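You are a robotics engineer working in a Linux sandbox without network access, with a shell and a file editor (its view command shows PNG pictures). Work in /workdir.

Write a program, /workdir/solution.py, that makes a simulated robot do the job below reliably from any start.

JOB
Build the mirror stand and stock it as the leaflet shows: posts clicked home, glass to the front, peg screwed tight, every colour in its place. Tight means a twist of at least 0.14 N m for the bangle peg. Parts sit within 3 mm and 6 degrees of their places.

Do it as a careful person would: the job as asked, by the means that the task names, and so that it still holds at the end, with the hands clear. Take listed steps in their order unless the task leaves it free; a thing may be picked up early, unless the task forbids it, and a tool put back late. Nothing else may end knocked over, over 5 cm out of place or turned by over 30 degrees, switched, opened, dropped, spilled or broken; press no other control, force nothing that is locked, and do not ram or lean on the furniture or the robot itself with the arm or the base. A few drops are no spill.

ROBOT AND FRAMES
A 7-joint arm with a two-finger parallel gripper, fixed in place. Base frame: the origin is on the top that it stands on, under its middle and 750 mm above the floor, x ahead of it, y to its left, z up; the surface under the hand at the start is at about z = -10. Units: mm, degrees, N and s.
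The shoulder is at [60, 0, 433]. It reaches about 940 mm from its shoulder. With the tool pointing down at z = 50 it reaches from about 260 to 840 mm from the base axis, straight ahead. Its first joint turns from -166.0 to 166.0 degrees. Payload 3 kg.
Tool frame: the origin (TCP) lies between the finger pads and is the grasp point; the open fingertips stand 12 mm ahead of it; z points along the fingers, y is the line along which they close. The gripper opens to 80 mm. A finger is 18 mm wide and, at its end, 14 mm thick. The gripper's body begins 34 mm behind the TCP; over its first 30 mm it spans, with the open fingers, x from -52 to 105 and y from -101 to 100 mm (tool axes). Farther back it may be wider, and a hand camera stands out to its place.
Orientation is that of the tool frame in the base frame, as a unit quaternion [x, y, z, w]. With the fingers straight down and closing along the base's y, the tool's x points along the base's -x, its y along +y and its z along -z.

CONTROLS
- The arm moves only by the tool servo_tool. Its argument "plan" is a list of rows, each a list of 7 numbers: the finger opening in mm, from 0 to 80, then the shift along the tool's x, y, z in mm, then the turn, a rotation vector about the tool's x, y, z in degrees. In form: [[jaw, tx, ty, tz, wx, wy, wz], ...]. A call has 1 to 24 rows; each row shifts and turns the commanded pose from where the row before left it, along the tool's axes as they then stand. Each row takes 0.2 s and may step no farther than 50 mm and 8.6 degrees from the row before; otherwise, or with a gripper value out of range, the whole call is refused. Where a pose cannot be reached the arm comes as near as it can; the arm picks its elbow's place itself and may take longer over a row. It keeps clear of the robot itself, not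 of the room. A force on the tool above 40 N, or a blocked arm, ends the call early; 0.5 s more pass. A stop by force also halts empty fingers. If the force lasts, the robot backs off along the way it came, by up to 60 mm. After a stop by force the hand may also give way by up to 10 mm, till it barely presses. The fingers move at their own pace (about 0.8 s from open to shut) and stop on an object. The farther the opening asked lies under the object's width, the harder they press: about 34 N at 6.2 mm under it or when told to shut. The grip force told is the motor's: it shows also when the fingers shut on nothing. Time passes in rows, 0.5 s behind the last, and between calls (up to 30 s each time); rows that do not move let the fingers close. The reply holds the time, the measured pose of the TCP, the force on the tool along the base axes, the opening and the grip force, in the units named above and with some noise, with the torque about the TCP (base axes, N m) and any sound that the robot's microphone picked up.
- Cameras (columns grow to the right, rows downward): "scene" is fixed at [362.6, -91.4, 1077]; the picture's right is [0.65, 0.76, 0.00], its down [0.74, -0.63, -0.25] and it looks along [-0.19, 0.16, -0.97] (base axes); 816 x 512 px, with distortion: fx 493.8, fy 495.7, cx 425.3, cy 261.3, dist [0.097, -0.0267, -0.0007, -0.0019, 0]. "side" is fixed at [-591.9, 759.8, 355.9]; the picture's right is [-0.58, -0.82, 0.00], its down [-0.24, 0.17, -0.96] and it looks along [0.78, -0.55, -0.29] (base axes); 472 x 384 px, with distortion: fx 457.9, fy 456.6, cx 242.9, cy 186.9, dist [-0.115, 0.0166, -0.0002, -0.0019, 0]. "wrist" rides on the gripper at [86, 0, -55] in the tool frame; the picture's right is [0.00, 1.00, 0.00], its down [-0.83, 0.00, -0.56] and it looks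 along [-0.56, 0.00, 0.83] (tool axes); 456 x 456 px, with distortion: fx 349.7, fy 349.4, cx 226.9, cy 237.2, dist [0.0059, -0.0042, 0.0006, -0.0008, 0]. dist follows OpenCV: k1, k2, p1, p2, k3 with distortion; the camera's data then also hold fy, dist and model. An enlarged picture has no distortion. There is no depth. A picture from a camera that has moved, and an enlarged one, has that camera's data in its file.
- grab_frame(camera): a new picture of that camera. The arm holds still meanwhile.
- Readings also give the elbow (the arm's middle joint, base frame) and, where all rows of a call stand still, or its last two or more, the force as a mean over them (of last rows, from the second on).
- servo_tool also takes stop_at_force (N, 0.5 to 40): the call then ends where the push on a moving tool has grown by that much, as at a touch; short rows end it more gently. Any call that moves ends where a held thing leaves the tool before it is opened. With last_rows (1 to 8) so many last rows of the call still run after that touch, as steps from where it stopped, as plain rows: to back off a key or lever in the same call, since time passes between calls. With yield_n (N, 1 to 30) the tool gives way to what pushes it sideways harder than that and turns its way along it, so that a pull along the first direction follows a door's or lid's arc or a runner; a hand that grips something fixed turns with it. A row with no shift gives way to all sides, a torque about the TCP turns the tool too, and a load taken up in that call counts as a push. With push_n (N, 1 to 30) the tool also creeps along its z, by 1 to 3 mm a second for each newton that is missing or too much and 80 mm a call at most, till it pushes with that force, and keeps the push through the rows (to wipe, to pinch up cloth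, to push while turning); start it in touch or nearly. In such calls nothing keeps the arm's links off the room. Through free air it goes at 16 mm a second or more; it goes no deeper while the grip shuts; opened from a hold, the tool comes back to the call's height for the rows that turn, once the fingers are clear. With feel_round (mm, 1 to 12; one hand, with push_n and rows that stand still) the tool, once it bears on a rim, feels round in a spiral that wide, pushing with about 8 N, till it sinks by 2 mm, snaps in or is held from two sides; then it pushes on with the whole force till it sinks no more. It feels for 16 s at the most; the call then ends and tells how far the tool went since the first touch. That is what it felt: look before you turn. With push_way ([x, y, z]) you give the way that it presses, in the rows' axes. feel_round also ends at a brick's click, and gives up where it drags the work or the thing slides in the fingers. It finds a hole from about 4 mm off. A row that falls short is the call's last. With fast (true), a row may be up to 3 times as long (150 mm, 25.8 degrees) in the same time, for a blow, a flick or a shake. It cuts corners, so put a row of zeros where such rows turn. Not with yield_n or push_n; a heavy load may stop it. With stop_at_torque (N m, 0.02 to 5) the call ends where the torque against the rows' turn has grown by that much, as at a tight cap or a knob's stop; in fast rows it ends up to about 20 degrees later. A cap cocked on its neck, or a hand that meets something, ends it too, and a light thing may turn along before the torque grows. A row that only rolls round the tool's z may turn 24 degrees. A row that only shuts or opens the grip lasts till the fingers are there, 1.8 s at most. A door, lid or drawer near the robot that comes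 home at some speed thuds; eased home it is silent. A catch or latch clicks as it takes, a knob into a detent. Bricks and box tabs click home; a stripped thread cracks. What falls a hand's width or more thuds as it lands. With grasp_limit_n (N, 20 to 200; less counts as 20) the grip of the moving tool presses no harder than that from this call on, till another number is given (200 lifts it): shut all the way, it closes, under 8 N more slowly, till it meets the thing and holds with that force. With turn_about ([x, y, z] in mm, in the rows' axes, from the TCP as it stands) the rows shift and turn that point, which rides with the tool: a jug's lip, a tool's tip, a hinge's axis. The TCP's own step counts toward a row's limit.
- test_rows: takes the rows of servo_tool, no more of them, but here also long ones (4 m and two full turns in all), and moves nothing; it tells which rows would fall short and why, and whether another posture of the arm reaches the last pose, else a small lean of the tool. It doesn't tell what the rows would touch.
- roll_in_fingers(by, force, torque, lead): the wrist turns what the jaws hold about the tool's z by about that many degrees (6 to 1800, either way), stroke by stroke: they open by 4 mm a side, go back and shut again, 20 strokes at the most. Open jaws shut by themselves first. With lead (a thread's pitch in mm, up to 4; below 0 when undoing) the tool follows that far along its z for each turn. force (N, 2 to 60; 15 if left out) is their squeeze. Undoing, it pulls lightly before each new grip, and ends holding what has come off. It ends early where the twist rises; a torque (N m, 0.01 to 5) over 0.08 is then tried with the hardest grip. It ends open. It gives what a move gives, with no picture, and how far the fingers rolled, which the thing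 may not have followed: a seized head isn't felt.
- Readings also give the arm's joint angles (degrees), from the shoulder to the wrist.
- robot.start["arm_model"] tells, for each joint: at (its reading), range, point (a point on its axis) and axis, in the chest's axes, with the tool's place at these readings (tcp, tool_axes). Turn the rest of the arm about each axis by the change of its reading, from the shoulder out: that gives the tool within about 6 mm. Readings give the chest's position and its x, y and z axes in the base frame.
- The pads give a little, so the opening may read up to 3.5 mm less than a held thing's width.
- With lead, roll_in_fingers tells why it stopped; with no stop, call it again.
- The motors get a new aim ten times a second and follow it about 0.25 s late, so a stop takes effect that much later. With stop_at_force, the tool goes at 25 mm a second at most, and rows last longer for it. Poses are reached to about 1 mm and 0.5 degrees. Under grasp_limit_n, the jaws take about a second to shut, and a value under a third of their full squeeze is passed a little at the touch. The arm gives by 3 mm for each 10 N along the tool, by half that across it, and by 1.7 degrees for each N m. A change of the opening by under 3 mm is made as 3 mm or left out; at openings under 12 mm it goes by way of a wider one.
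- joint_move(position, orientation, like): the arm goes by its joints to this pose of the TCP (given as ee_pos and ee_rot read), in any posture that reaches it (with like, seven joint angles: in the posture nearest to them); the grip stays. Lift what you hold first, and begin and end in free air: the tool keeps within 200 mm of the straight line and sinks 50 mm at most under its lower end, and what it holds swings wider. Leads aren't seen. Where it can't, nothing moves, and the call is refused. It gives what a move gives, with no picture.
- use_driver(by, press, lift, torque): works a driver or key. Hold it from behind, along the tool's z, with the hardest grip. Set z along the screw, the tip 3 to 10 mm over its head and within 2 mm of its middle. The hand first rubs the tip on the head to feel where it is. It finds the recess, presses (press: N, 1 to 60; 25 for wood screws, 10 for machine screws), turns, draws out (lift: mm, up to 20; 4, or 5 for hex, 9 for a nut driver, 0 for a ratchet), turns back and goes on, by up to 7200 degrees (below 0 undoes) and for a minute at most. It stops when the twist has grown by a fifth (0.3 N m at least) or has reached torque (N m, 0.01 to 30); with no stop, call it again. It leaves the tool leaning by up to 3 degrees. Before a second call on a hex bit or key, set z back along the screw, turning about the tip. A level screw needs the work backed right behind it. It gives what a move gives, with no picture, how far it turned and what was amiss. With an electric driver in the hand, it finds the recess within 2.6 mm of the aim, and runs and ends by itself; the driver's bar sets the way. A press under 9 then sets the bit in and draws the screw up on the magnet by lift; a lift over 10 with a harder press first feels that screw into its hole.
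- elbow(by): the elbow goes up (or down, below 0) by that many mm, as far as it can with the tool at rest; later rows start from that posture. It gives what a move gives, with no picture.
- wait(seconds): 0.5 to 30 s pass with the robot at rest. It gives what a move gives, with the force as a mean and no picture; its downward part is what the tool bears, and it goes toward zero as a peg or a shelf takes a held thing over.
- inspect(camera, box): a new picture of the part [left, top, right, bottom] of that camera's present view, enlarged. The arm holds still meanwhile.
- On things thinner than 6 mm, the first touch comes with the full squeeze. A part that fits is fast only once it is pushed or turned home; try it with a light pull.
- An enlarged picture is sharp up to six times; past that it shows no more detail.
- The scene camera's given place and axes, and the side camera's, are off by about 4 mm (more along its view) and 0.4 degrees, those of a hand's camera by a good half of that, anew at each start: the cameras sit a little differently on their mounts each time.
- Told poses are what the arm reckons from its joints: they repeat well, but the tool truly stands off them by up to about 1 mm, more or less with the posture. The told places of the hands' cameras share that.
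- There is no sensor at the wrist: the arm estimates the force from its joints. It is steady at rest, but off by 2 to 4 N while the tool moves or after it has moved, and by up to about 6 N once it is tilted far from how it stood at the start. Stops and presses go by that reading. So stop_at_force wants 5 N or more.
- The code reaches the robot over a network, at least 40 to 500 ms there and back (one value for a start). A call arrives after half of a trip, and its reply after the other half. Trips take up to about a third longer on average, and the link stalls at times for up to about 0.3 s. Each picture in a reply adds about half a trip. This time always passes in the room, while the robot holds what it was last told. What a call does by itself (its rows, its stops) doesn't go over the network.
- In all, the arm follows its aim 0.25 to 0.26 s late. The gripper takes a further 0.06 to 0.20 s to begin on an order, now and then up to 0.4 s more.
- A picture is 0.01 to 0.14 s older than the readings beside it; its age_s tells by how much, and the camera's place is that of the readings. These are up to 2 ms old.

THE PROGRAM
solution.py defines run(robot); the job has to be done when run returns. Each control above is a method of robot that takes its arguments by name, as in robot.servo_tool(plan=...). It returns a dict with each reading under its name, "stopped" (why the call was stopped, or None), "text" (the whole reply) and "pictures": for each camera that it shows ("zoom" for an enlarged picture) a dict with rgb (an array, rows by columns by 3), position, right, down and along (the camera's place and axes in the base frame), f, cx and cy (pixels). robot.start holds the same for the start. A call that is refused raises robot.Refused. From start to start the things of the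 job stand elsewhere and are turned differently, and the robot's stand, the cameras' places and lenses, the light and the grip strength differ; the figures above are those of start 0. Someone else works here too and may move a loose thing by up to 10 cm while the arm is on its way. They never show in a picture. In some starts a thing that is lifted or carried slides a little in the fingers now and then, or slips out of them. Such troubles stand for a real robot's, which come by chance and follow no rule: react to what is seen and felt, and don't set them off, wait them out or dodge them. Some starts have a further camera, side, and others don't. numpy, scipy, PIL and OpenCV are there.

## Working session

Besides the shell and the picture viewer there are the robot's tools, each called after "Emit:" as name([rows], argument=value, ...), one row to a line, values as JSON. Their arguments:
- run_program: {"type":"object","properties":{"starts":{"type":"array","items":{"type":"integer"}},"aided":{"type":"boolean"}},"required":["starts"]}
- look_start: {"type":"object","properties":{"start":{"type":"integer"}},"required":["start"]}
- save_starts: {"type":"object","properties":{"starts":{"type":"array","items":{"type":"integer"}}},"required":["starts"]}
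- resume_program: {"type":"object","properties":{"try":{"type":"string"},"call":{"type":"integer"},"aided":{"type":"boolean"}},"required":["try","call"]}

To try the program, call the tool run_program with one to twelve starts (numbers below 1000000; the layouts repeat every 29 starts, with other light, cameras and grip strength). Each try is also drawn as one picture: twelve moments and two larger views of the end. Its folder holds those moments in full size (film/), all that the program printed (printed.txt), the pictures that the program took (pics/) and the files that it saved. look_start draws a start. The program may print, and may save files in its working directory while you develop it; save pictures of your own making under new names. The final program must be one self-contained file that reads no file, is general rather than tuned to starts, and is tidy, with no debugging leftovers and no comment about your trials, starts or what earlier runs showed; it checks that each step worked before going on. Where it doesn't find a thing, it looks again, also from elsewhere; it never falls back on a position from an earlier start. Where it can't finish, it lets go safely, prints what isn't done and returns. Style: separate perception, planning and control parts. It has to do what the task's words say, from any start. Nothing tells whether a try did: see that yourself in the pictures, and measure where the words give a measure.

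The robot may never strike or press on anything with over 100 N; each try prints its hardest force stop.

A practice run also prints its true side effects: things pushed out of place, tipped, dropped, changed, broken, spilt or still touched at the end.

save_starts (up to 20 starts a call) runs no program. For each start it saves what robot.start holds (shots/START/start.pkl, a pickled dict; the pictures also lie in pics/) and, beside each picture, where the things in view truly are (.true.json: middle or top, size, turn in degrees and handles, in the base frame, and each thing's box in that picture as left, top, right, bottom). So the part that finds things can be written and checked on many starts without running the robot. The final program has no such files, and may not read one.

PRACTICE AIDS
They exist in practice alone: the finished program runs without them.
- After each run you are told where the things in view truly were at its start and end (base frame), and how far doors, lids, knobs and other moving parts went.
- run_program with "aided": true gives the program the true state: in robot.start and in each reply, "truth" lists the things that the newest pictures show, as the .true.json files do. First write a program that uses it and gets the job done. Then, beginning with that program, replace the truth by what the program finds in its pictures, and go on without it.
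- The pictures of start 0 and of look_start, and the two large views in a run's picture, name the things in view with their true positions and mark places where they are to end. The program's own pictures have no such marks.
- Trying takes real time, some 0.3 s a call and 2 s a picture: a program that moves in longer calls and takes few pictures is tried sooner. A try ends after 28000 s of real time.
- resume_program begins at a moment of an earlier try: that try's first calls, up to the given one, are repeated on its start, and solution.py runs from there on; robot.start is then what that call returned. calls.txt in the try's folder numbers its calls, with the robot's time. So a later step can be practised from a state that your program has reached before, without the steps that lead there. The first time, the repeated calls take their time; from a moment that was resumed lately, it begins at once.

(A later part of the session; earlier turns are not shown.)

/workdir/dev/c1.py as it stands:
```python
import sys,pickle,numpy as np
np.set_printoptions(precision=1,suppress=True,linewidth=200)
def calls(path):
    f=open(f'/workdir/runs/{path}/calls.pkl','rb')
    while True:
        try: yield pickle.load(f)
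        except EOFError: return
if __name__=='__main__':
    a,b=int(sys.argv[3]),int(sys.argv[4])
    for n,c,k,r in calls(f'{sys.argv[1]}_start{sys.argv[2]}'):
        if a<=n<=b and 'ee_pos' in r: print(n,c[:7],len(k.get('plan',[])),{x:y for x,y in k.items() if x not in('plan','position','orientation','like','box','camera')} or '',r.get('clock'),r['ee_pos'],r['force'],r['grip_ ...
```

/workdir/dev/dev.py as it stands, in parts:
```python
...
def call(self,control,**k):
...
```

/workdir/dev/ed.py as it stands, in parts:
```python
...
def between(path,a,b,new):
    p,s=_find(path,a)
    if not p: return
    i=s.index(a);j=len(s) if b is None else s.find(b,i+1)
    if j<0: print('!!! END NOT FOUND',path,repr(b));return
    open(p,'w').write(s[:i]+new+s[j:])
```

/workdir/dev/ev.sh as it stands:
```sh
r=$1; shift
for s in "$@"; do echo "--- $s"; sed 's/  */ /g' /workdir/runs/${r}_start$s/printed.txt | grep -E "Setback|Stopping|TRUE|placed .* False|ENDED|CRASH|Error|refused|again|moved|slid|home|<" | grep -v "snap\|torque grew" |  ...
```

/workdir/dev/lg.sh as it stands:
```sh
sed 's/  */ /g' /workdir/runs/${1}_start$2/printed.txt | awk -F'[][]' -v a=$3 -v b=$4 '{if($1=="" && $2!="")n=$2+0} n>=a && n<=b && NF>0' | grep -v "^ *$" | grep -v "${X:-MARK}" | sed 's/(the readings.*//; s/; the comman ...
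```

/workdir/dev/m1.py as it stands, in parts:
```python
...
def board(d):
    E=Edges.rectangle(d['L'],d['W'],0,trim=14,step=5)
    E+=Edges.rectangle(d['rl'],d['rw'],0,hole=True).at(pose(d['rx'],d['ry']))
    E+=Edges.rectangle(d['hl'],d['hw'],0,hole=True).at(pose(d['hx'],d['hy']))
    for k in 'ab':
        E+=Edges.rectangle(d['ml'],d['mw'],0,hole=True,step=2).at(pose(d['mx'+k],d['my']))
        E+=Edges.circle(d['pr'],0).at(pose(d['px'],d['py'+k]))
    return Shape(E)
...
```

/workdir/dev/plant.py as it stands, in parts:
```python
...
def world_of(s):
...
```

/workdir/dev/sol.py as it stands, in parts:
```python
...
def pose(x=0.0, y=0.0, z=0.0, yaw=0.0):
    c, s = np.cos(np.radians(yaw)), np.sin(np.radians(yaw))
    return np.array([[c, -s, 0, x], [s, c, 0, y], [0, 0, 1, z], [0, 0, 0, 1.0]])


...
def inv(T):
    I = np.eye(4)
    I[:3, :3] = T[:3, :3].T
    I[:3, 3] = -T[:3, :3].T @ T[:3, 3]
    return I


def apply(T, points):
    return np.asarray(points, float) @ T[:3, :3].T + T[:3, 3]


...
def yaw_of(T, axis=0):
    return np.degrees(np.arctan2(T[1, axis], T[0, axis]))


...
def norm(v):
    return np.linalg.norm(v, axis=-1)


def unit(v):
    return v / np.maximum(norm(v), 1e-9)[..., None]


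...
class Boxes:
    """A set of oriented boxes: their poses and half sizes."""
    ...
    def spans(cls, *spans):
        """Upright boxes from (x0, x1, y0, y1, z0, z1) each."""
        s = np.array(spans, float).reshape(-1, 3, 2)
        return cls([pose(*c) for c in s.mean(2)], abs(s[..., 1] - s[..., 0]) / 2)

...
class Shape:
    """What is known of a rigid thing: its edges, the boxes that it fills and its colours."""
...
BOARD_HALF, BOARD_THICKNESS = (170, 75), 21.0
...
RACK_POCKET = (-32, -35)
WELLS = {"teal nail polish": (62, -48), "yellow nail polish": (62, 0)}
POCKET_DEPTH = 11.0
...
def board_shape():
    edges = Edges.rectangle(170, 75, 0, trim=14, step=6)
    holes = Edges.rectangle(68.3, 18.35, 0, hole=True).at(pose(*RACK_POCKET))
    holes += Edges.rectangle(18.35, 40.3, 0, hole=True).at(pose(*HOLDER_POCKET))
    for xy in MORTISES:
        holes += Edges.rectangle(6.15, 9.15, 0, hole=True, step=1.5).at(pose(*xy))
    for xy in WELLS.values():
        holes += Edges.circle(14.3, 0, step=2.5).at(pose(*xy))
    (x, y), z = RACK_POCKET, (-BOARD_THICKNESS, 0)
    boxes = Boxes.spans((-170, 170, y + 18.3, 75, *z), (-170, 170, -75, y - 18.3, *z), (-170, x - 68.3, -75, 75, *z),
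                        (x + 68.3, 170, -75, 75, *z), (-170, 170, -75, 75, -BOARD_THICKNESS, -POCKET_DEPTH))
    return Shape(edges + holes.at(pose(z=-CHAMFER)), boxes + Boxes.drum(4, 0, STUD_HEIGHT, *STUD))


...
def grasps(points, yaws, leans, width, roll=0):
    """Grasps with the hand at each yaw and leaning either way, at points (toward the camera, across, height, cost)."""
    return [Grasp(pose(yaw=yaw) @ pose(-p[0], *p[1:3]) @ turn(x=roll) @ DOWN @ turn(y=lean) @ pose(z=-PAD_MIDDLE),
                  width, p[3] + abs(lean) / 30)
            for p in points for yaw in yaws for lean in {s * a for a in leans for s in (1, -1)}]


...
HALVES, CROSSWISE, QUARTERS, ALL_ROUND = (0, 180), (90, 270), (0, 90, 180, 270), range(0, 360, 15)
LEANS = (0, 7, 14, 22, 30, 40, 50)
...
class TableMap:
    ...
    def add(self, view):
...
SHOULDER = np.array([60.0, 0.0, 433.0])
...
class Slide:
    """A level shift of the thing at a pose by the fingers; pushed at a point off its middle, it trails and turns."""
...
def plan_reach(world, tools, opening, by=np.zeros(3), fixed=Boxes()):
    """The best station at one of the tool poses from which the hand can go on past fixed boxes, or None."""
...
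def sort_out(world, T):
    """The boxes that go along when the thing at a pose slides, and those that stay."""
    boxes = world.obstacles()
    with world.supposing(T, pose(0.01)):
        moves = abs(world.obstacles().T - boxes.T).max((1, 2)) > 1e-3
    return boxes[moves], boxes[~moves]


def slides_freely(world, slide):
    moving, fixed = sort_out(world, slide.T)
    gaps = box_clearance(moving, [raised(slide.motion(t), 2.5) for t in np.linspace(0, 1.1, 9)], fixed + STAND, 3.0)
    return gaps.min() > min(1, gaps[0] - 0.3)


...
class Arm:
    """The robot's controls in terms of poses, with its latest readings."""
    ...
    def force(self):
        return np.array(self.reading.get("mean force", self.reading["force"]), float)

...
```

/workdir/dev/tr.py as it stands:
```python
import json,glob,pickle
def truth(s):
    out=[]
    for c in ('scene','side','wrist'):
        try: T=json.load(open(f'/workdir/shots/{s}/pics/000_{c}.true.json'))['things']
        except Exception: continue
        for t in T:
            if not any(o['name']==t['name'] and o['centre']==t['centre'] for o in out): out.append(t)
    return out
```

```bash
cd /workdir/dev && ls; grep -h "spot" ../runs/032_start{4,28,25}/printed.txt | sed 's/  */ /g' | cut -c1-120 | grep -E "holder|rack|peg"; python3 - <<'EOF'
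import json,glob,collections
C=collections.defaultdict(set)
for f in glob.glob('/workdir/shots/*/pics/*.true.json')+glob.glob('/workdir/shots/*/*.true.json'):
    s=int(f.split('/')[3])
    d=json.load(open(f))
    for t in (d if isinstance(d,list) else d.get('things',[])):
        if t.get('tilt',0)>5: C[t['name']].add((s%29,t['tilt']))
for k,v in C.items(): print(k,sorted(v))
EOF
```

```text
__pycache__
build.py
c1.py
cal2.pkl
cfg.json
d1.py
d2.py
d3.py
d4.py
d5.py
d6.py
data.py
dbg.py
dev.py
ed.py
ev.sh
f1.py
f2.py
g1.py
kin0.py
l1.py
l2.py
lay.pkl
lay.py
leaf.pkl
lf.py
lg.sh
m1.py
m2.py
m3.py
m4.py
meas.py
mem.py
mont.py
np1.py
ov.py
p.sh
parts
pl.sh
plant.py
r1.py
s1.py
shapefit.py
sol.py
t1.py
t2.py
t3.py
t4.py
t5.py
t6.py
t7.py
top.py
tr.py
v
vis.py
x1.py
x2.py
x3.py
[51] spot bangle peg 0.88 [ 7.26 339.82 27.99 0. -0. 1. ]
[51] spot brush holder 0.6 [ 306.2 -143.67 13.42 -0.44 -0.9 0.02]
[51] spot lipstick rack 0.42 [ 445.24 -127.15 21.77 -0.17 -0.97 -0.16]
[85] spot lipstick rack 0.36 [ 367.8 -126.89 10.55 0.6 0.8 -0.04]
[91] spot lipstick rack 0.33 [ 456.35 -128.82 21.44 -0.25 -0.97 -0.01]
[100] spot lipstick rack 0.62 [380.96 67.07 10.58 -0.77 0.62 0.13]
[47] spot bangle peg 0.9 [ 45.28 376.6 29.21 -0. 0. 1. ]
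[47] spot brush holder 0.79 [237.26 -96.2 19.71 -0. -0. 1. ]
[47] spot lipstick rack 0.77 [377.57 -34.19 11.75 -0.73 -0.68 -0.01]
[50] spot bangle peg 0.85 [ 5.31 381.71 26.33 -0. 1. 0.03]
[50] spot brush holder 0.67 [461.27 -88.54 29.01 0. -0. 1. ]
[50] spot lipstick rack 0.79 [ 296.27 -187.89 14.56 -0. -0. 1. ]
[332] spot lipstick rack 0.33 [466.21 264.58 15.64 0.02 0. 1. ]
[338] spot lipstick rack 0.26 [402.08 310.47 20.22 0.64 0.77 0.07]
[347] spot lipstick rack 0.35 [380.86 137.86 23.41 0.78 -0.62 0.08]
[353] spot lipstick rack 0.24 [368.05 122.81 15.73 -0.78 0.63 -0.05]
[362] spot lipstick rack 0.34 [554.32 -13.75 16.95 0.9 -0.33 -0.28]
[368] spot lipstick rack 0.3 [472.71 86.58 27.49 0.75 -0.66 -0.07]
[379] spot lipstick rack 0.37 [-70.34 374.04 24.09 0.03 -0.04 1. ]
[385] spot lipstick rack 0.29 [-96.41 470.82 25.12 0.08 -0. 1. ]
[396] spot lipstick rack 0.44 [ 13.45 332.2 26.94 0.69 -0.71 -0.12]
[402] spot lipstick rack 0.36 [ -6.26 316.55 12.21 0.7 -0.71 -0.1 ]
[411] spot lipstick rack 0.36 [ 77.2 382.37 19.89 -0.79 0.62 -0.02]
[417] spot lipstick rack 0.35 [-11.23 308.12 24.3 0.67 -0.72 -0.15]
[426] spot lipstick rack 0.38 [-537.66 566.51 14.42 -0.15 0.97 0.19]
[432] spot lipstick rack 0.26 [-534.91 547.51 22.1 -0.48 0.83 -0.29]
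[445] spot brush holder 0.5 [461.82 -89.69 28.74 0. -0. 1. ]
[451] spot brush holder 0.5 [ 454.3 -103.32 14.81 -0.78 0.63 -0.01]
[451] spot lipstick rack 0.27 [474.52 120.47 24.91 -0.02 -0.02 1. ]
[460] spot lipstick rack 0.44 [ 716.87 -166.6 14.6 -0. 0. 1. ]
[466] spot lipstick rack 0.32 [ 691.6 -262.18 17.45 -0.78 0.62 -0.09]
[475] spot lipstick rack 0.35 [481.13 -80.55 22.32 0.72 -0.67 -0.15]
[481] spot lipstick rack 0.28 [174.76 239.74 24.61 -0. 0. 1. ]
[490] spot lipstick rack 0.32 [487.16 116.19 18.2 0.09 0. 1. ]
[496] spot lipstick rack 0.38 [376.62 30.55 25.29 0.95 0.31 -0.09]
[506] spot lipstick rack 0.34 [-77.15 368.75 21.43 -0.02 0.01 1. ]
[512] spot lipstick rack 0.35 [-179.77 441.52 24.35 -0.19 0.01 0.98]
[523] spot lipstick rack 0.14 [ 41.02 326.69 14.58 -0. -0. 1. ]
[532] spot lipstick rack 0.41 [ -1.75 320.56 17.06 0.69 -0.72 -0.12]
[538] spot lipstick rack 0.36 [ 64.5 384.12 14.02 0.69 -0.71 -0.15]
[548] spot lipstick rack 0.46 [-536.57 473.07 21.2 0.49 -0.87 -0.06]
[556] spot lipstick rack 0.17 [-542.82 536.69 20.51 -1. -0.02 0. ]
[569] spot brush holder 0.46 [461.64 -89.46 28.87 -0. -0. 1. ]
[575] spot brush holder 0.51 [461.46 -89.5 29.08 0. -0. 1. ]
[575] spot lipstick rack 0.24 [432.34 90.81 24.64 -0.8 0.59 -0.06]
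[584] spot lipstick rack 0.31 [349.45 -88.03 27.9 0.63 0.78 0.01]
[590] spot lipstick rack 0.09 [325.93 -71.38 11.18 0.62 0.78 0.1 ]
[599] spot lipstick rack 0.32 [414.89 306.65 15.1 -0.05 -0.03 1. ]
[606] spot lipstick rack 0.33 [419.92 298.34 16.85 -0.63 -0.78 0. ]
[615] spot lipstick rack 0.34 [592.82 102.67 16.52 -0.05 0.01 1. ]
[621] spot lipstick rack 0.32 [495.4 201.05 17.22 0.73 -0.68 -0.02]
[631] spot lipstick rack 0.39 [-75.71 366.63 23.73 -0.73 0.69 -0. ]
[638] spot lipstick rack 0.6 [ -9.06 299.94 24.32 -0.69 0.72 -0.08]
[648] spot brush holder 0.52 [ 451.21 -104.17 20.57 -0.76 0.61 -0.2 ]
[654] spot brush holder 0.52 [462.05 -89.98 25.06 -0.76 0.62 -0.19]
[689] spot brush holder 0.52 [465.03 -91.64 23.71 0.77 -0.63 0.04]
[695] spot brush holder 0.49 [464.85 -92. 24.74 0.78 -0.63 0.04]
[734] spot brush holder 0.49 [463.88 -91.23 25.2 0.78 -0.63 0.06]
[740] spot brush holder 0.33 [461.82 -89.33 28.97 0. -0. 1. ]
[749] spot brush holder 0.39 [ 450.09 -103.2 47.71 0.64 0.77 -0.01]
[755] spot brush holder 0.51 [461.61 -89.63 29.04 0. -0. 1. ]
[788] spot brush holder 0.51 [ 448.53 -106.03 22.67 -0.75 0.63 -0.21]
[794] spot brush holder 0.5 [462.24 -90.05 25.06 -0.75 0.63 -0.2 ]
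[833] spot brush holder 0.67 [461.55 -89.04 29. 0. -0. 1. ]
black powder brush [(1, 86), (2, 92), (4, 85), (5, 83), (6, 85), (7, 85), (9, 91), (10, 85), (11, 85), (12, 85), (15, 85), (17, 85), (18, 85), (19, 89), (20, 85), (22, 92), (24, 91), (25, 85), (26, 85), (27, 84), (28, 85)]
bangle peg [(2, 90), (5, 90), (8, 90), (12, 90), (20, 90), (25, 90), (26, 90)]
```

```bash
cd /workdir/dev && W=150 bash ev.sh 032 25 | head -30; bash lg.sh 032 25 270 332 | cut -c1-170
```

```text
--- 25
[62] slid [13.03 16.55 3.55] [23.33 28.72 0. ] [3.78 4.66 0. ] [-1.2 1.4 -3.3] 0.0
[76] board again 0.78 [-2.75 -2.25 -0. ] 2.2
[157] placed mirror False 8.97 0.76
[163] pressed home 0.84
Setback: the bangle peg has shifted
Setback: the lipstick rack cannot be put there as it is held
[324] TRUE MOVE lipstick rack [167.0, 230.0, 95.0] [393.0, 41.0, 324.0] 45 tcp [406.3, 36.4, 343.3]
[328] TRUE MOVE lipstick rack [393.0, 42.0, 325.0] [382.0, -90.0, 300.0] 30 tcp [386.3, -83.1, 321.7]
[331] TRUE MOVE lipstick rack [382.0, -90.0, 300.0] [488.0, -16.0, 326.0] 45 tcp [477.9, -7.1, 344.7]
[334] TRUE MOVE lipstick rack [488.0, -16.0, 326.0] [474.0, 208.0, 159.0] 30 tcp [472.6, 215.9, 180.4]
[337] TRUE MOVE lipstick rack [474.0, 208.0, 159.0] [410.0, 245.0, 158.0] 29 tcp [418.3, 247.6, 180.0]
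[340] TRUE MOVE lipstick rack [410.0, 245.0, 158.0] [490.0, 139.0, 325.0] 45 tcp [496.3, 127.0, 343.8]
[343] TRUE MOVE lipstick rack [490.0, 139.0, 325.0] [396.0, 45.0, 300.0] 30 tcp [403.8, 48.2, 321.8]
[346] TRUE MOVE lipstick rack [396.0, 45.0, 300.0] [526.0, 34.0, 325.0] 45 tcp [524.2, 47.7, 343.9]
[349] TRUE MOVE lipstick rack [526.0, 34.0, 325.0] [409.0, 87.0, 166.0] 30 tcp [404.9, 93.8, 187.4]
[352] TRUE MOVE lipstick rack [409.0, 87.0, 166.0] [436.0, 157.0, 166.0] 30 tcp [428.2, 154.2, 187.7]
[355] TRUE MOVE lipstick rack [436.0, 157.0, 166.0] [575.0, -200.0, 325.0] 45 tcp [563.2, -195.1, 343.6]
[358] TRUE MOVE lipstick rack [575.0, -200.0, 325.0] [500.0, -308.0, 301.0] 30 tcp [501.4, -299.6, 322.7]
[361] TRUE MOVE lipstick rack [500.0, -308.0, 301.0] [392.0, -181.0, 300.0] 30 tcp [400.4, -181.2, 321.5]
[364] TRUE MOVE lipstick rack [392.0, -181.0, 300.0] [496.0, -12.0, 160.0] 30 tcp [503.8, -12.4, 181.6]
[367] TRUE MOVE lipstick rack [496.0, -12.0, 160.0] [545.0, 44.0, 160.0] 30 tcp [545.8, 36.0, 182.1]
[370] TRUE MOVE lipstick rack [545.0, 44.0, 160.0] [391.0, 184.0, 279.0] 24 tcp [389.8, 189.8, 301.0]
[371] TRUE MOVE lipstick rack [391.0, 184.0, 279.0] [339.0, 199.0, 300.0] 30 tcp [331.4, 201.7, 321.3]
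[374] TRUE MOVE lipstick rack [339.0, 199.0, 300.0] [263.0, 319.0, 440.0] 45 tcp [256.0, 308.2, 459.0]
[377] TRUE MOVE lipstick rack [263.0, 319.0, 440.0] [217.0, 199.0, 330.0] 42 tcp [217.4, 211.5, 349.7]
[378] TRUE MOVE lipstick rack [217.0, 199.0, 330.0] [210.0, 189.0, 325.0] 44 tcp [212.1, 202.4, 343.6]
[381] TRUE MOVE lipstick rack [210.0, 189.0, 325.0] [-13.0, 370.0, 166.0] 30 tcp [-21.2, 371.1, 187.7]
[384] TRUE MOVE lipstick rack [-13.0, 370.0, 166.0] [-60.0, 430.0, 166.0] 30 tcp [-61.8, 421.8, 187.7]
[387] TRUE MOVE lipstick rack [-60.0, 430.0, 166.0] [118.0, 259.0, 404.0] 30 tcp [116.2, 250.9, 425.9]
[270] stroke 651.77 0.0 -0.01 [-0.69 0.6 -0.91]
[274] stroke 747.15 0.22 0.04 [ 0.2 -0.21 -1.71]
[278] stroke 842.22 0.04 -0.02 [-0.6 -0.42 -2.82]
[282] stroke 937.67 0.1 0.06 [-0.51 0.18 -2.82]
[286] stroke 1033.14 0.0 0.04 [ 0.29 -0.62 -2.82]
[289] < servo_tool {} stopped in row 5: the torque grew by the amount asked
[289] offset [-0.14 -0.1 -0.3 ] [ 0.36 -0.3 0.1 ]
[291] stroke 1064.82 0.27 0.16 [-0.33 -0.12 -3.85]
[294] < servo_tool {} stopped in row 3: the torque grew by the amount asked
[294] offset [-0.87 0.25 0.22] [-0.02 0.01 -0.21]
[296] stroke 1080.41 0.33 0.34 [-0.62 0.32 -3.13]
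[299] board 0.7 [ 0.34 -0.87 0. ] -0.17
[300] check bangle peg 0.95 0.32 1.0 [ 0.02 -0.22 -0.1 ] [ 0.4 0.2 -0.08]
[300] placed bangle peg True 0.43 0.45
[300] == lipstick rack 1.56 4.39 lean 5.0 [ 0. 0.26 30.99] h 9.0 [-49.37 38.48 4.99 160.05 -5.8 -16.96 77.61] [ 64.4 33.09 -4.01 166.73 -12.32 -15.2 23.56]
[306] check lipstick rack 0.82 0.86 1.0 [ 0.43 -1.13 -0.04] [-0.05 0. -0.04]
[312] at grasp False [-0.37 0.45 0.17] [-0.15 0.35 -0.23]
[313] grip 12.2 13.4 29.5 [ 1.36 2.2 -1.15]
[318] board 0.61 [ 2.06 7.49 -0. ] 2.71
[319] held 0.73 [0.83 0.09 0.11] [-0.02 -0.69 -0.1 ]
Setback: the lipstick rack cannot be put there as it is held
[324] TRUE MOVE lipstick rack [167.0, 230.0, 95.0] [393.0, 41.0, 324.0] 45 tcp [406.3, 36.4, 343.3]
[328] TRUE MOVE lipstick rack [393.0, 42.0, 325.0] [382.0, -90.0, 300.0] 30 tcp [386.3, -83.1, 321.7]
[331] TRUE MOVE lipstick rack [382.0, -90.0, 300.0] [488.0, -16.0, 326.0] 45 tcp [477.9, -7.1, 344.7]
[332] relocate brush holder 0.44 1.21 0.03
[332] relocate red lipstick 0.66 1.56 0.78
[332] relocate pink lipstick 0.39 0.81 2.58
[332] relocate orange lipstick 0.46 1.38 2.28
[332] relocate purple lipstick 0.49 0.67 0.54
[332] relocate teal nail polish 0.28 0.75 0.11
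[332] relocate yellow nail polish 0.51 1.21 0.56
[332] relocate bangle 0.27 1.23 0.02
[332] relocate black powder brush 0.23 0.84 0.47
[332] relocate white blusher brush 0.01 0.51 0.96
[332] spot lipstick rack 0.33 [466.21 264.58 15.64 0.02 0. 1. ]
```

```bash
cd /workdir/dev && W=150 bash ev.sh 032 20 36
```

```text
--- 20
[63] slid [18. 18.27 1.31] [25.76 26.56 0. ] [4.18 4.31 0. ] [ 1.6 1.5 -1.6] 0.0
[76] board again 0.83 [ 1.37 1.38 -0. ] 0.77
[87] TRUE MOVE bangle peg [49.0, 296.0, 23.0] [50.0, 300.0, 23.0] 90 tcp [7.1, 361.5, 127.8]
[157] placed mirror False 9.28 0.31
[163] pressed home 0.77
[197] == slide [ 11.35 364.17 3.3 ] [-14.76 83.71 0. ]
[207] TRUE MOVE bangle peg [50.0, 300.0, 23.0] [40.0, 345.0, 23.0] 90 tcp [-1.7, 405.5, 22.1]
[208] TRUE MOVE bangle peg [40.0, 345.0, 23.0] [33.0, 381.0, 23.0] 90 tcp [-8.4, 441.4, 22.1]
[208] slid [-15.28 81.16 -0.24] [-14.76 83.71 0. ] [0. 0. 0.] [-2.7 -0.2 -1.9] 26.6
[335] TRUE SLIDE lipstick rack [-0.26 -0.11 3.9 ]
[536] TRUE SLIDE yellow nail polish [ 2.6 -0.7 3.55]
[678] TRUE SLIDE white blusher brush [-1. 2.47 -0.11]
[678] refused [ -1.84 18.26 76.85 150.44 125.91 -23.98 -18.65] [ 21.8 7.9 49.4 142.9 84.1 5.9 -18.6]
[679] refused [ -8.13 21.14 84.17 152.57 137.9 -32.36 -18.65] [ 18.5 -12.1 58.3 170.6 53.8 9.9 63.2]
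[680] < servo_tool {'out of reach, approached as far as the arm can': "row 2 (row 2: the arm would meet the robot's body; short by 11.0 mm and 2.0 deg
[680] refused [ 4.53 20.1 72.4 156.43 130.56 -25.53 -9.25] [ 14.2 -36.2 70.7 173.8 64.6 36.9 69.1]
[681] < servo_tool {'out of reach, approached as far as the arm can': "row 1 (row 1: the arm would meet the robot's body; short by 40.0 mm and 3.0 deg
[682] < servo_tool {'out of reach, approached as far as the arm can': "row 1 (row 1: the arm would meet the robot's body; short by 48.0 mm and 3.0 deg
Setback: the arm does not reach there
[715] refused [ -1.84 18.26 76.85 150.44 125.91 -23.98 -138.65] [ 23.4 7.7 48. 142.8 85. 5.8 -139.6]
[716] refused [ -8.13 21.14 84.17 152.57 137.9 -32.36 -138.65] [ 18.3 -12.6 58.5 170.4 55.3 10.7 -58. ]
[717] < servo_tool {'out of reach, approached as far as the arm can': "row 2 (row 2: the arm would meet the robot's body; short by 9.0 mm and 2.0 degr
[717] refused [ 1.89 20.26 74.78 155.68 132.24 -26.83 -131.42] [ 14.6 -36.2 69.7 173.8 63.7 37.7 -49.8]
[718] < servo_tool {'out of reach, approached as far as the arm can': "row 1 (row 1: the arm would meet the robot's body; short by 32.0 mm and 2.0 deg
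[719] < servo_tool {'out of reach, approached as far as the arm can': "row 1 (row 1: the arm would meet the robot's body; short by 47.0 mm and 2.0 deg
Setback: the arm does not reach there
[752] refused [ -1.84 18.26 76.85 150.44 125.91 -23.98 41.35] [ 20.6 8.1 50.8 143.1 83.5 5.3 42. ]
[753] refused [ -8.13 21.14 84.17 152.57 137.9 -32.36 41.35] [ 12.2 -13.6 65.3 169.5 60.3 11.7 117.8]
[754] < servo_tool {'out of reach, approached as far as the arm can': "row 2 (row 2: the arm would meet the robot's body; short by 32.0 mm and 7.0 deg
[754] refused [ 4.53 20.1 72.4 156.43 130.56 -25.53 50.75] [ 6.3 -34.3 77.5 170.7 72.1 32.9 118.9]
[755] < servo_tool {'out of reach, approached as far as the arm can': "row 1 (row 1: the arm would meet the robot's body; short by 28.0 mm and 4.0 deg
[756] < servo_tool {'out of reach, approached as far as the arm can': "row 1 (row 1: the arm would meet the robot's body; short by 31.0 mm and 4.0 deg
Setback: the arm does not reach there
[758] < servo_tool {'heard': 'thud'} stopped in row 9: the held thing left the tool
Setback: the arm was stopped on its way
Setback: the hand is empty
[777] == slide [493.46 -89.65 3.3 ] [ 65.11 -54.64 0. ]
[788] slid [ 64.48 -56.94 -0.52] [ 65.11 -54.64 0. ] [0. 0. 0.] [-1. 0.3 -1.9] 22.0
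[801] tray moved 0.79 3.9 0.42
[801] == slide [554.17 70.75 0.26] [-32.06 -78.72 0. ]
[811] TRUE MOVE black powder brush [497.0, 95.0, 8.0] [484.0, 74.0, 8.0] 85 tcp [512.7, 67.9, 12.1]
[812] TRUE MOVE black powder brush [484.0, 74.0, 8.0] [468.0, 61.0, 8.0] 85 tcp [496.0, 27.7, 10.7]
[812] slid [-34.65 -84.69 -2.23] [-32.06 -78.72 0. ] [-2.26 -5.56 0. ] [ 1.4 -0.3 -2.3] 0.0
[871] == slide [477.85 -1.77 1.17] [-64.28 -9.63 0. ]
[881] TRUE MOVE black powder brush [468.0, 61.0, 8.0] [457.0, 63.0, 8.0] 85 tcp [451.3, 14.7, 13.5]
[882] TRUE MOVE black powder brush [457.0, 63.0, 8.0] [456.0, 58.0, 9.0] 85 tcp [428.8, 10.1, 13.8]
[882] slid [-69.74 -11.95 0.56] [-64.28 -9.63 0. ] [-5.93 -0.89 0. ] [ 2.1 -3. -3.5] 0.0
[884] TRUE MOVE black powder brush [456.0, 58.0, 9.0] [454.0, 62.0, 9.0] 85 tcp [431.0, 11.1, 13.8]
[918] < servo_tool {} stopped in row 4: the held thing left the tool
Setback: the arm was stopped on its way
Setback: there is no way to move the white blusher brush
ENDED 
--- 36
[63] < servo_tool {} stopped in row 14: the force on the tool passed its limit at 40 N 
[63] slid [13.62 12.87 0.7 ] [26.66 25.65 0. ] [4.32 4.16 0. ] [-3.1 -1.7 -0.1] 40.0
[77] board again 0.91 [-2.12 -2.14 -0. ] -0.22
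[210] == slide [ 5.93 416.22 -2.24] [-65. 112.58 0. ]
[220] TRUE MOVE top rail [-56.0, 211.0, 4.0] [-69.0, 240.0, 4.0] 4 tcp [-64.0, 493.9, 16.7]
[220] TRUE MOVE bangle peg [52.0, 363.0, 23.0] [28.0, 402.0, 23.0] 0 tcp [-64.0, 493.9, 16.7]
[221] TRUE MOVE top rail [-69.0, 240.0, 4.0] [-81.0, 273.0, 4.0] 4 tcp [-88.2, 535.2, 16.7]
[221] TRUE MOVE bangle peg [28.0, 402.0, 23.0] [4.0, 443.0, 23.0] 0 tcp [-88.2, 535.2, 16.7]
[222] TRUE MOVE top rail [-81.0, 273.0, 4.0] [-91.0, 299.0, 4.0] 4 tcp [-106.0, 565.4, 17.0]
[222] TRUE MOVE bangle peg [4.0, 443.0, 23.0] [-13.0, 473.0, 23.0] 0 tcp [-106.0, 565.4, 17.0]
[222] slid [-65.88 110.97 0.61] [-65. 112.58 0. ] [0. 0. 0.] [-1.4 -1.6 0.6] 26.4
[245] == slide [161.91 221.18 12.66] [-31.09 32.53 0. ]
[260] slid [-35.03 36.74 0.27] [-31.09 32.53 0. ] [-4.15 4.34 0. ] [-1.3 -2.4 0.4] 0.0
[715] TRUE SLIDE bangle [-0.36 -0.11 6.7 ]
[769] == slide [619.89 83.15 -2.45] [-154.94 39.92 0. ]
[780] TRUE MOVE black powder brush [634.0, 143.0, 3.0] [613.0, 152.0, 3.0] 85 tcp [613.4, 116.4, 7.0]
[781] TRUE MOVE black powder brush [613.0, 152.0, 3.0] [597.0, 168.0, 3.0] 85 tcp [566.6, 128.7, 7.1]
[782] TRUE MOVE black powder brush [597.0, 168.0, 3.0] [594.0, 172.0, 3.0] 85 tcp [520.1, 140.8, 6.7]
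[783] slid [-162.51 42.24 0.16] [-154.94 39.92 0. ] [-5.81 1.5 0. ] [-0.7 -0.6 0.6] 0.0
Setback: there is no way to move the black powder brush
ENDED 
```

```bash
cd /workdir/dev && python3 c1.py 032 35 52 63 j; python3 c1.py 032 0 57 64 j; python3 c1.py 032 4 57 64 j;  python3 c1.py 032 20 59 65 j
```

```text
52 servo_t 3  117.4 [296.5, 76.9, 83.0] [-1.6, -0.2, -0.7] 40.0 [ 36.5  22.4 -10.7 162.3  39.5  18.1 -16.9]  
53 servo_t 8 {'stop_at_force': 9} 119.8 [283.8, 76.1, 49.6] [-1.3, -1.4, -0.4] 40.0 [ 29.1  30.4  -1.4 159.9  47.8  11.7 -23.8]  
54 servo_t 1  120.8 [286.7, 76.3, 56.3] [-2.0, -0.5, -1.2] 40.0 [ 30.9  28.8  -3.6 160.3  45.8  13.6 -22.2]  
55 servo_t 1  121.8 [286.0, 76.0, 54.0] [-2.0, -0.2, -0.6] 40.0 [ 30.5  29.3  -3.2 160.1  46.2  13.3 -22.4]  
56 servo_t 1  122.8 [284.9, 76.6, 51.3] [-1.6, 0.4, -0.5] 40.0 [ 30.   29.9  -2.4 159.9  46.7  12.8 -22.8]  
57 servo_t 10 {'stop_at_force': 9} 125.6 [275.9, 76.2, 26.0] [-1.3, 0.1, -1.3] 40.0 [ 25.2  36.2   3.2 157.4  52.6   8.  -28.3]  
58 servo_t 3  127.0 [275.9, 76.3, 25.9] [-1.4, 0.3, -1.1] 40.0 [ 25.3  36.2   3.1 157.4  52.6   8.  -28.2]  
59 servo_t 22 {'stop_at_force': 28} 130.7 [295.2, 77.2, 28.8] [-2.3, 0.7, -1.3] 40.0 [ 28.8  35.4  -1.9 155.5  48.2  12.3 -24.8] stopped in row 15: the force on the tool passed its limit at 40 N (the 
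60 servo_t 3  132.1 [295.0, 77.1, 29.0] [-2.0, 0.7, -1.2] 40.0 [ 28.8  35.3  -1.9 155.6  48.2  12.3 -24.8]  
61 servo_t 1  133.1 [291.1, 76.6, 28.8] [-1.7, 0.2, -1.1] 40.0 [ 28.3  35.3  -1.2 156.   48.8  11.7 -25.2]  
62 servo_t 6  135.1 [311.3, 78.0, 85.1] [-1.5, -0.7, -1.1] 40.0 [ 38.2  22.7 -14.1 160.   36.3  21.4 -15. ]  
57 servo_t 1  122.4 [203.8, 187.6, 42.2] [-0.4, -1.2, 0.1] 40.0 [  42.1   31.8    6.   162.4   -0.3    5.9 -170.8]  
58 servo_t 1  123.7 [203.5, 186.6, 40.3] [-0.4, -1.0, 0.4] 40.0 [  42.1   32.3    5.9  162.3   -0.4    5.5 -170.8]  
59 servo_t 9 {'stop_at_force': 9} 126.5 [197.0, 181.2, 15.9] [-0.5, -0.4, 0.5] 40.0 [  43.    38.4    4.9  160.7   -1.1    1.  -170.3]  
60 servo_t 3  128.1 [196.9, 181.2, 16.0] [-0.5, -0.5, 0.5] 40.0 [  43.    38.4    4.9  160.7   -1.1    0.9 -170.3]  
61 servo_t 22 {'stop_at_force': 28} 133.1 [220.4, 200.4, 18.5] [-1.7, -0.2, 0.2] 40.0 [  43.2   37.2    4.8  156.6    1.8    6.9 -172.9] stopped in row 20: the force on the tool passed its limit at 40 N (the 
62 servo_t 3  134.8 [220.1, 200.1, 18.6] [-1.8, -0.1, 0.2] 40.0 [  43.2   37.1    4.8  156.6    1.8    6.9 -173. ]  
63 servo_t 1  136.0 [216.1, 197.3, 18.5] [0.1, -0.2, -0.5] 40.0 [  43.2   37.2    4.9  157.3    1.7    6.2 -172.8]  
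64 servo_t 5  138.0 [231.8, 209.6, 74.7] [-1.8, -0.8, -1.0] 40.0 [  40.7   24.2    6.9  159.8    1.    16.8 -172.2]  
57 servo_t 1  123.8 [223.9, 181.8, 43.7] [-0.1, 1.7, -0.4] 40.0 [ 48.1  33.5   0.3 150.4  -3.4  33.1   0.8]  
58 servo_t 1  124.8 [222.9, 179.7, 42.2] [1.0, 2.5, 0.1] 40.0 [ 48.   33.8   0.2 150.7  -3.5  32.5   0.8]  
59 servo_t 9 {'stop_at_force': 9} 127.5 [212.5, 167.4, 22.3] [-0.1, 2.1, 0.1] 40.0 [ 48.1  37.7  -0.1 151.2  -3.9  28.1   1. ]  
60 servo_t 3  128.9 [212.5, 167.4, 22.3] [0.0, 2.1, 0.0] 40.0 [ 48.1  37.7  -0.1 151.2  -3.9  28.1   1. ]  
61 servo_t 12 {'stop_at_force': 28} 132.2 [223.0, 180.8, 24.0] [-12.2, -11.5, 11.2] 40.0 [ 48.   37.8   0.2 148.3  -3.7  31.6   1.1]  
62 servo_t 3  133.7 [223.0, 180.8, 24.0] [-12.1, -11.6, 11.7] 40.0 [ 48.   37.8   0.3 148.3  -3.7  31.6   1.1]  
63 servo_t 1  134.7 [223.0, 180.8, 24.0] [-5.2, -7.6, 8.0] 40.0 [ 48.   37.7   0.2 148.5  -3.7  31.1   1.2]  
64 servo_t 6  136.8 [246.9, 210.6, 70.3] [0.2, 0.8, -1.8] 40.0 [ 47.5  29.8   1.1 146.5  -3.2  40.7   0.8]  
59 servo_t 1  109.8 [207.5, 190.0, 45.6] [-0.8, 0.1, -1.3] 0.0 [ 42.5  33.2   5.9 151.4  -3.2  32.5   5.8]  
60 servo_t 1  110.7 [206.7, 188.6, 43.6] [-1.4, -0.5, -1.7] 0.0 [ 42.5  33.7   5.8 151.4  -3.3  32.1   5.8]  
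61 servo_t 9 {'stop_at_force': 9} 113.2 [195.9, 177.2, 23.3] [-1.0, -0.2, -1.0] 0.0 [ 43.1  37.7   5.1 151.8  -4.   27.7   6.2]  
62 servo_t 3  114.4 [196.1, 177.4, 23.4] [-1.1, -0.2, -0.9] 0.0 [ 43.1  37.6   5.1 151.8  -4.   27.7   6.2]  
63 servo_t 22 {'stop_at_force': 28} 118.8 [213.5, 195.7, 24.7] [1.6, 1.5, -1.6] 0.0 [ 42.5  38.    5.4 147.7  -3.6  32.1   6. ] stopped in row 18: the force on the tool changed by as much as was ask 
64 servo_t 3  120.1 [213.4, 195.3, 23.2] [0.8, -0.6, -0.3] 0.0 [ 42.9  38.1   5.3 148.   -4.   31.    6. ]  
65 servo_t 1  121.0 [210.1, 192.2, 22.9] [1.3, -0.3, 0.8] 0.0 [ 42.9  38.    5.3 148.7  -4.   30.3   6.1]  
```

```bash
cd /workdir/dev && cat plant.py pl.sh top.py ed.py build.py; sed -n 1,400p parts/10_geom.py | grep -E "^def |^class |    def " | tr '\n' ' '
```

```text
from vis import *
from tr import truth
import time,sys
LAY=pickle.load(open('/workdir/dev/lay.pkl','rb'))
def truth_pose(t,kind):
    c=t['centre'];lying=t['tilt']>30
    if not lying: return pose(*c,t['yaw'])@pose(z=-kind.height/2)
    y=t['yaw']-(90 if 'brush' in t['name'] else 0)
    return pose(*c,y)@turn(y=t['tilt'])@pose(z=-kind.height/2)
LEAF=pickle.load(open('/workdir/dev/leaf.pkl','rb'))
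def world_of(s):
    if '/' in str(s):
        a,b=map(int,s.split('/'));W=world_of(a);M=world_of(b).board@inv(W.board)
        for T in [W.board,W.room,W.parts_tray,W.stock_tray,W.leaflet]+[p.T for p in W.parts.values()]: T[:]=M@T
        return W
    s=int(s)
    if s>39:
        W=world_of(s%29);A={t['name']:t['centre'] for t in truth(s%29) if 'post' not in t['name']};B={t['name']:t['centre'] for t in truth(s) if t['name'] in A}
        a,b=np.array([A[n] for n in B]),np.array(list(B.values()));u,v=(x[:,0]-x[:,0].mean()+1j*(x[:,1]-x[:,1].mean()) for x in (a,b))
        M=pose(*b.mean(0),np.degrees(np.angle((v*u.conj()).sum())))@pose(*-a.mean(0));W.resid=norm(apply(M,a)-b).max()
        for T in [W.board,W.room,W.parts_tray,W.stock_tray,W.leaflet]+[p.T for p in W.parts.values()]: T[:]=M@T
        return W
    W=World();T=truth(s);d={t['name']:t for t in T};z=d['mirror']['foot_top_z'][0]
    B,A,S=[t.copy() for t in LAY[s]];B[2,3]=z-6+BOARD_THICKNESS
    W.board=B;W.room=B.copy();W.parts_tray=truth_pose(d['mirror'],MIRROR)@pose(0,-95);W.stock_tray=truth_pose(d['white blusher brush'],BLUSHER_BRUSH)@pose(20,-90);W.stock_tray[2,3]=z
    W.leaflet=B@LEAF.get(s%29,pose(-30,165,-21)@turn(x=-30))
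    posts=iter(['second post','first post'])
    for t in T:
        p=W.parts[next(posts) if 'post' in t['name'] else t['name']];p.T=truth_pose(t,p.kind)
    return W
def seats(W): return {n:W.seat(W.parts[n]) for st in STEPS for n in st}
if __name__=='__main__':
  for s in sys.argv[1:]:
    W=world_of(s);t0=time.time();out=[]
    sl=plan_board_slide(W)
    if sl: W.slide(sl.T,sl.motion());out.append(f'B{norm(sl.by):.0f}{"t"*int(sl.curve!=0)}/{sl.station.cost:.0f}')
    for step in map(list,STEPS):
      while step:
        plans=[]
        for n in step:
            p=W.parts[n];seat=W.seat(p)
            plans.append((plan_move(W,p,seat),n,seat))
            if plans[-1][0][0]<6: break
        (c,a,b,to),n,seat=min(plans,key=lambda x:x[0][0]);step.remove(n);p=W.parts[n]
        for _ in range(3):
            if a: break
            t1=time.time();sl=plan_freeing(W,p)
            if not sl: break
            if sl:
                W.slide(sl.T,sl.motion());out.append(f"[{'part' if sl.T is p.T else 'tray'} {n[:8]} {norm(sl.by):.0f}{'t'*int(sl.curve!=0)} c{sl.station.cost:.0f} {time.time()-t1:.0f}s]");c,a,b,to=plan_move(W,p,seat)
        if a is None: out.append(f"**{n[:12]}:T{len(stations(W,p,present_seat(W,p,p.T),p.kind.grasps,True))}G{len(giving_stations(W,p,seat,p.kind.grasps))}")
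        elif c>6: out.append(f"{n[:8]}:{c:.0f}/l{a.grasp.lean:.0f}"+('/RE' if to is not seat else ''))
        p.T=seat.T;p.placed=True
    print(s,round(time.time()-t0),' '.join(out),flush=True)
cd /workdir/dev; python3 build.py; export OMP_NUM_THREADS=1 OPENBLAS_NUM_THREADS=1
a=("$@"); n=${#a[@]}; h=$((n/2))
(python3 plant.py ${a[@]:0:$h} > /tmp/a.txt 2>&1 &  python3 plant.py ${a[@]:$h} > /tmp/b.txt 2>&1; wait); cat /tmp/a.txt /tmp/b.txt | awk 'NF>2'
from plant import *
def top(W,extra=(),s=.62,x0=-220,x1=700,y0=-620,y1=620):
    im=np.full((int((x1-x0)*s),int((y1-y0)*s),3),255,np.uint8)
    def dr(B,c):
        for k in range(len(B.T)):
            P=Boxes(B.T[k:k+1],B.half[k:k+1]).corners()
            uv=np.column_stack([(y1-P[:,1])*s,(x1-P[:,0])*s]).astype(np.float32)
            cv2.polylines(im,[cv2.convexHull((uv*16).astype(np.int32))],True,c,1,cv2.LINE_AA,4)
    dr(W.fixtures(),(150,150,150));dr(STAND,(0,0,0));dr(W.solids(),(255,0,0))
    for B in extra: dr(B,(0,0,255))
    return im
if __name__=='__main__':
    ims=[];lab=[]
    for a in sys.argv[1:]:
        s,n=a.split(':');W=world_of(s);p=[p for p in W.parts.values() if n in p.name][0];c=p.middle
        ims.append(top(W,[p.kind.shape.boxes.at(p.T)],.62,c[0]-260,c[0]+260,c[1]-260,c[1]+260));lab.append(f'{a} table {W.table:.0f}')
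    mont(ims,4,'/tmp/a.png',1,lab)
import glob
def _find(path,a):
    cands=[path] if '/' in path else glob.glob(f'/workdir/dev/parts/{path}*')+sorted(glob.glob('/workdir/dev/parts/*.py'))
    for p in cands:
        s=open(p).read()
        if a in s: return p,s
    print('!!! NOT FOUND',path,repr(a[:90]));return None,None
def sub(path,a,b,n=1):
    p,s=_find(path,a)
    if p: open(p,'w').write(s.replace(a,b) if n==0 else s.replace(a,b,n))
def between(path,a,b,new):
    p,s=_find(path,a)
    if not p: return
    i=s.index(a);j=len(s) if b is None else s.find(b,i+1)
    if j<0: print('!!! END NOT FOUND',path,repr(b));return
    open(p,'w').write(s[:i]+new+s[j:])
import glob,sys
src=''.join(open(f).read() for f in sorted(glob.glob('/workdir/dev/parts/*.py')))
open('/workdir/dev/sol.py','w').write(src+'\nnp.set_printoptions(precision=2,suppress=True,linewidth=200)\nVERBOSE=[1]\ndef log(*a):\n    if VERBOSE: print(*[round(float(x),2) if isinstance(x,(float,np.floating)) else x for x in a])\ndef keep(*a,**k): pass\n')
if len(sys.argv)>1:
    extra='' if sys.argv[1]=='final' else '\n\n'+''.join(open('/workdir/dev/'+a).read() for a in sys.argv[1:])
    open('/workdir/solution.py','w').write(src+extra)
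def pose(x=0.0, y=0.0, z=0.0, yaw=0.0): def turn(x=0.0, y=0.0, z=0.0): def twist(v): def inv(T): def apply(T, points): def shifted(T, by): def raised(T, dz): def rotvec(T): def yaw_of(T, axis=0): def wrap(angle, period=360.0): def ramp(value, zero, one): def norm(v): def unit(v): def angle_between(a, b): def blend(A, B, t): def apart(A, B): class Boxes:     def __init__(self, poses=(), halves=()):     def spans(cls, *spans):     def drum(cls, r, z0, z1, x=0.0, y=0.0):     def __add__(self, other):     def __getitem__(self, which):     def at(self, T):     def grown(self, by):     def corners(self):     def local(self, points):     def distance(self, points):     def within(self, point, radius):     def front(self, points, eye):     def hide(self, points, eye): def box_clearance(moving, poses, fixed, enough=30.0): class Edges:     def __init__(self, rows=()):     def __add__(self, other):     def at(self, T):     def rounded(self, radius):     def outline(self):     def facing(self, eye):     def line(cls, a, b, n1=UP, n2=UP, step=3.0, smooth=False, trim=1.0):     def rectangle(cls, hx, hy, z, face=UP, hole=False, step=3.0, trim=1.0):     def block(cls, hx, hy, z0, z1, step=3.0):     def circle(cls, r, z, n1=(0, 1), n2=(0, 1), step=3.0, smooth=False):     def lathe(cls, profile, step=3.0, soft=()): 
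```

```bash
cd /workdir/dev && python3 - <<'EOF'
from ed import *
between('20','    (x, y), z = RACK_POCKET, (-BOARD_THICKNESS, 0)','    return Shape(edges + holes','''    (x, y), z = WELLS["yellow nail polish"], (-BOARD_THICKNESS, 0)  # this well has room for a finger
    boxes = Boxes.spans((-170, 170, y + 12, 75, *z), (-170, 170, -75, y - 12, *z), (-170, x - 12, -75, 75, *z),
                        (x + 12, 170, -75, 75, *z), (-170, 170, -75, 75, -BOARD_THICKNESS, -POCKET_DEPTH))
''')
EOF
python3 build.py; cat > d7.py <<'EOF'
from plant import *
for s in list(range(40))+[42,43,48,49,51,54,57,62,64,65,78,91,93,94,122,123,151,152,180,181]:
    W=world_of(s);d=norm((W.board[:3,3]-SHOULDER)[:2])
    if d>=315: continue
    out=[]
    for L in (37,28,18):
        sl=Slide(W.board,L*W.board[:3,1]);m,f=sort_out(W,W.board)
        tools=np.array([W.board@pose(62,43.2)@g.T for g in grasps([(0,0,z,0) for z in (0.5,2)],HALVES,LEANS,64)])
        st=plan_reach(W,tools,73,sl.by,f)
        out.append(f"{L}:{'F' if slides_freely(W,sl) else '-'}{'%.1f'%st.cost if st else 'x'}")
    l=inv(W.board)@W.leaflet
    print(s,round(d),apply(inv(W.board),SHOULDER)[:2].round(),l[:2,3].round(),round(yaw_of(l)),*out)
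EOF
python3 d7.py
```

```text
0 259 [  56. -253.] [-17. 146.] 1 37:Fx 28:F0.8 18:F0.5
1 262 [  28. -261.] [-58. 141.] 3 37:Fx 28:F0.6 18:F0.2
2 251 [ -20. -250.] [  4. 159.] 0 37:F0.3 28:F0.3 18:F0.3
3 290 [  19. -290.] [ 83. 137.] -1 37:Fx 28:Fx 18:F0.4
4 258 [ -26. -257.] [-21. 156.] 1 37:-0.5 28:-0.2 18:F0.2
7 272 [  69. -263.] [  8. 145.] 6 37:Fx 28:F0.5 18:F0.3
8 260 [ -19. -259.] [ 36. 151.] -2 37:Fx 28:F0.3 18:F0.2
10 296 [-159. -250.] [-66. 114.] -4 37:-x 28:-x 18:Fx
11 311 [ 118. -288.] [-55. 156.] 2 37:F0.1 28:F0.0 18:F0.0
12 269 [  23. -268.] [ -8. 149.] 2 37:Fx 28:F0.2 18:F0.2
15 286 [-111. -264.] [-30. 143.] -4 37:-x 28:-x 18:-0.5
16 255 [ -28. -254.] [-140.  149.] -8 37:Fx 28:Fx 18:Fx
17 245 [  21. -244.] [ 15. 133.] -1 37:Fx 28:Fx 18:Fx
19 263 [  33. -261.] [ -6. 169.] -1 37:F0.3 28:F0.3 18:F0.3
20 262 [ -41. -259.] [119. 167.] 1 37:-0.1 28:-0.1 18:-0.1
21 292 [-119. -266.] [-49. 142.] 0 37:Fx 28:F0.9 18:F0.0
23 299 [-110. -278.] [ 80. 151.] 1 37:Fx 28:F0.1 18:F0.0
24 290 [  18. -289.] [ -4. 171.] -1 37:F0.0 28:F0.0 18:F0.0
25 288 [  32. -287.] [-30. 165.] 0 37:-0.0 28:-0.0 18:-0.0
26 280 [ -44. -277.] [-144.  119.] -4 37:-x 28:-x 18:Fx
27 280 [ -14. -279.] [-57. 141.] -3 37:Fx 28:Fx 18:F1.0
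28 305 [  27. -304.] [ 29. 152.] -1 37:Fx 28:F0.1 18:F0.0
29 266 [-100. -247.] [-17. 146.] 1 37:Fx 28:F0.4 18:F0.1
30 273 [  32. -271.] [-58. 141.] 3 37:Fx 28:F0.5 18:F0.2
31 251 [ -16. -251.] [  4. 159.] 0 37:F0.4 28:F0.3 18:F0.3
32 287 [  23. -286.] [ 83. 137.] -1 37:Fx 28:Fx 18:F0.5
33 246 [ -50. -241.] [-21. 156.] 1 37:-0.5 28:-0.2 18:-0.2
34 212 [  41. -208.] [ -2. 161.] 0 37:F0.9 28:F0.8 18:F0.8
35 260 [  61. -252.] [-38. 139.] -2 37:Fx 28:Fx 18:F1.0
36 286 [   9. -286.] [  8. 145.] 6 37:Fx 28:F0.2 18:F0.0
37 260 [ -14. -260.] [ 36. 151.] -2 37:Fx 28:F0.4 18:F0.2
38 282 [ -73. -272.] [ 26. 156.] -2 37:F0.6 28:F0.0 18:F0.0
39 276 [  -5. -276.] [-66. 114.] -4 37:-x 28:-x 18:Fx
49 262 [ -41. -259.] [119. 167.] 1 37:-0.1 28:-0.1 18:-0.1
51 271 [ -17. -271.] [-69. 131.] -7 37:-x 28:-x 18:Fx
54 288 [  32. -287.] [-30. 165.] 0 37:-0.0 28:-0.0 18:-0.0
57 305 [  27. -304.] [ 29. 152.] -1 37:Fx 28:F0.1 18:F0.0
62 258 [ -26. -257.] [-21. 156.] 1 37:-0.5 28:-0.2 18:F0.2
64 260 [  61. -253.] [-38. 139.] -2 37:Fx 28:Fx 18:F1.0
65 272 [  69. -263.] [  8. 145.] 6 37:Fx 28:F0.4 18:F0.2
78 262 [ -41. -259.] [119. 167.] 1 37:-0.1 28:-0.1 18:-0.1
91 258 [ -26. -257.] [-21. 156.] 1 37:-0.5 28:-0.2 18:F0.2
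94 281 [  12. -280.] [  8. 145.] 6 37:Fx 28:F0.3 18:F0.1
122 260 [  61. -253.] [-38. 139.] -2 37:Fx 28:Fx 18:F1.0
123 272 [  69. -263.] [  8. 145.] 6 37:Fx 28:F0.4 18:F0.3
152 272 [  69. -263.] [  8. 145.] 6 37:Fx 28:F0.4 18:F0.3
181 281 [  12. -280.] [  8. 145.] 6 37:Fx 28:F0.3 18:F0.1
```

```bash
cd /workdir/dev && cat x3.py | head -30; cat > x4.py <<'EOF'
def run(robot):
    arm=Arm(robot) if 'pictures' in robot.start else None
    arm.jaw=40.0
    T0=arm.told;way=unit(np.array([28.82,23.2,0]))
    for k in range(1,15):
        arm.call("servo_tool",plan=[[40.0,*(T0[:3,:3].T@way*1.5).tolist(),0,0,0]]*2,stop_at_force=30)
        d=(arm.told-T0)[:3,3];print(3*k,round(d@way,1),round(d[2],1),round(arm.force@way,1),arm.force[2],arm.reading['torque'])
        if k in (1,6,10): arm.call("grab_frame",camera="wrist")
        if norm(arm.force)>33: break
    arm.call("grab_frame",camera="wrist");arm.call("grab_frame",camera="scene")
EOF
echo '{"script":"x4.py"}' > cfg.json; python3 build.py dev.py
```

```text
def run(robot):
    job=Job(robot);job.scout.survey()
```

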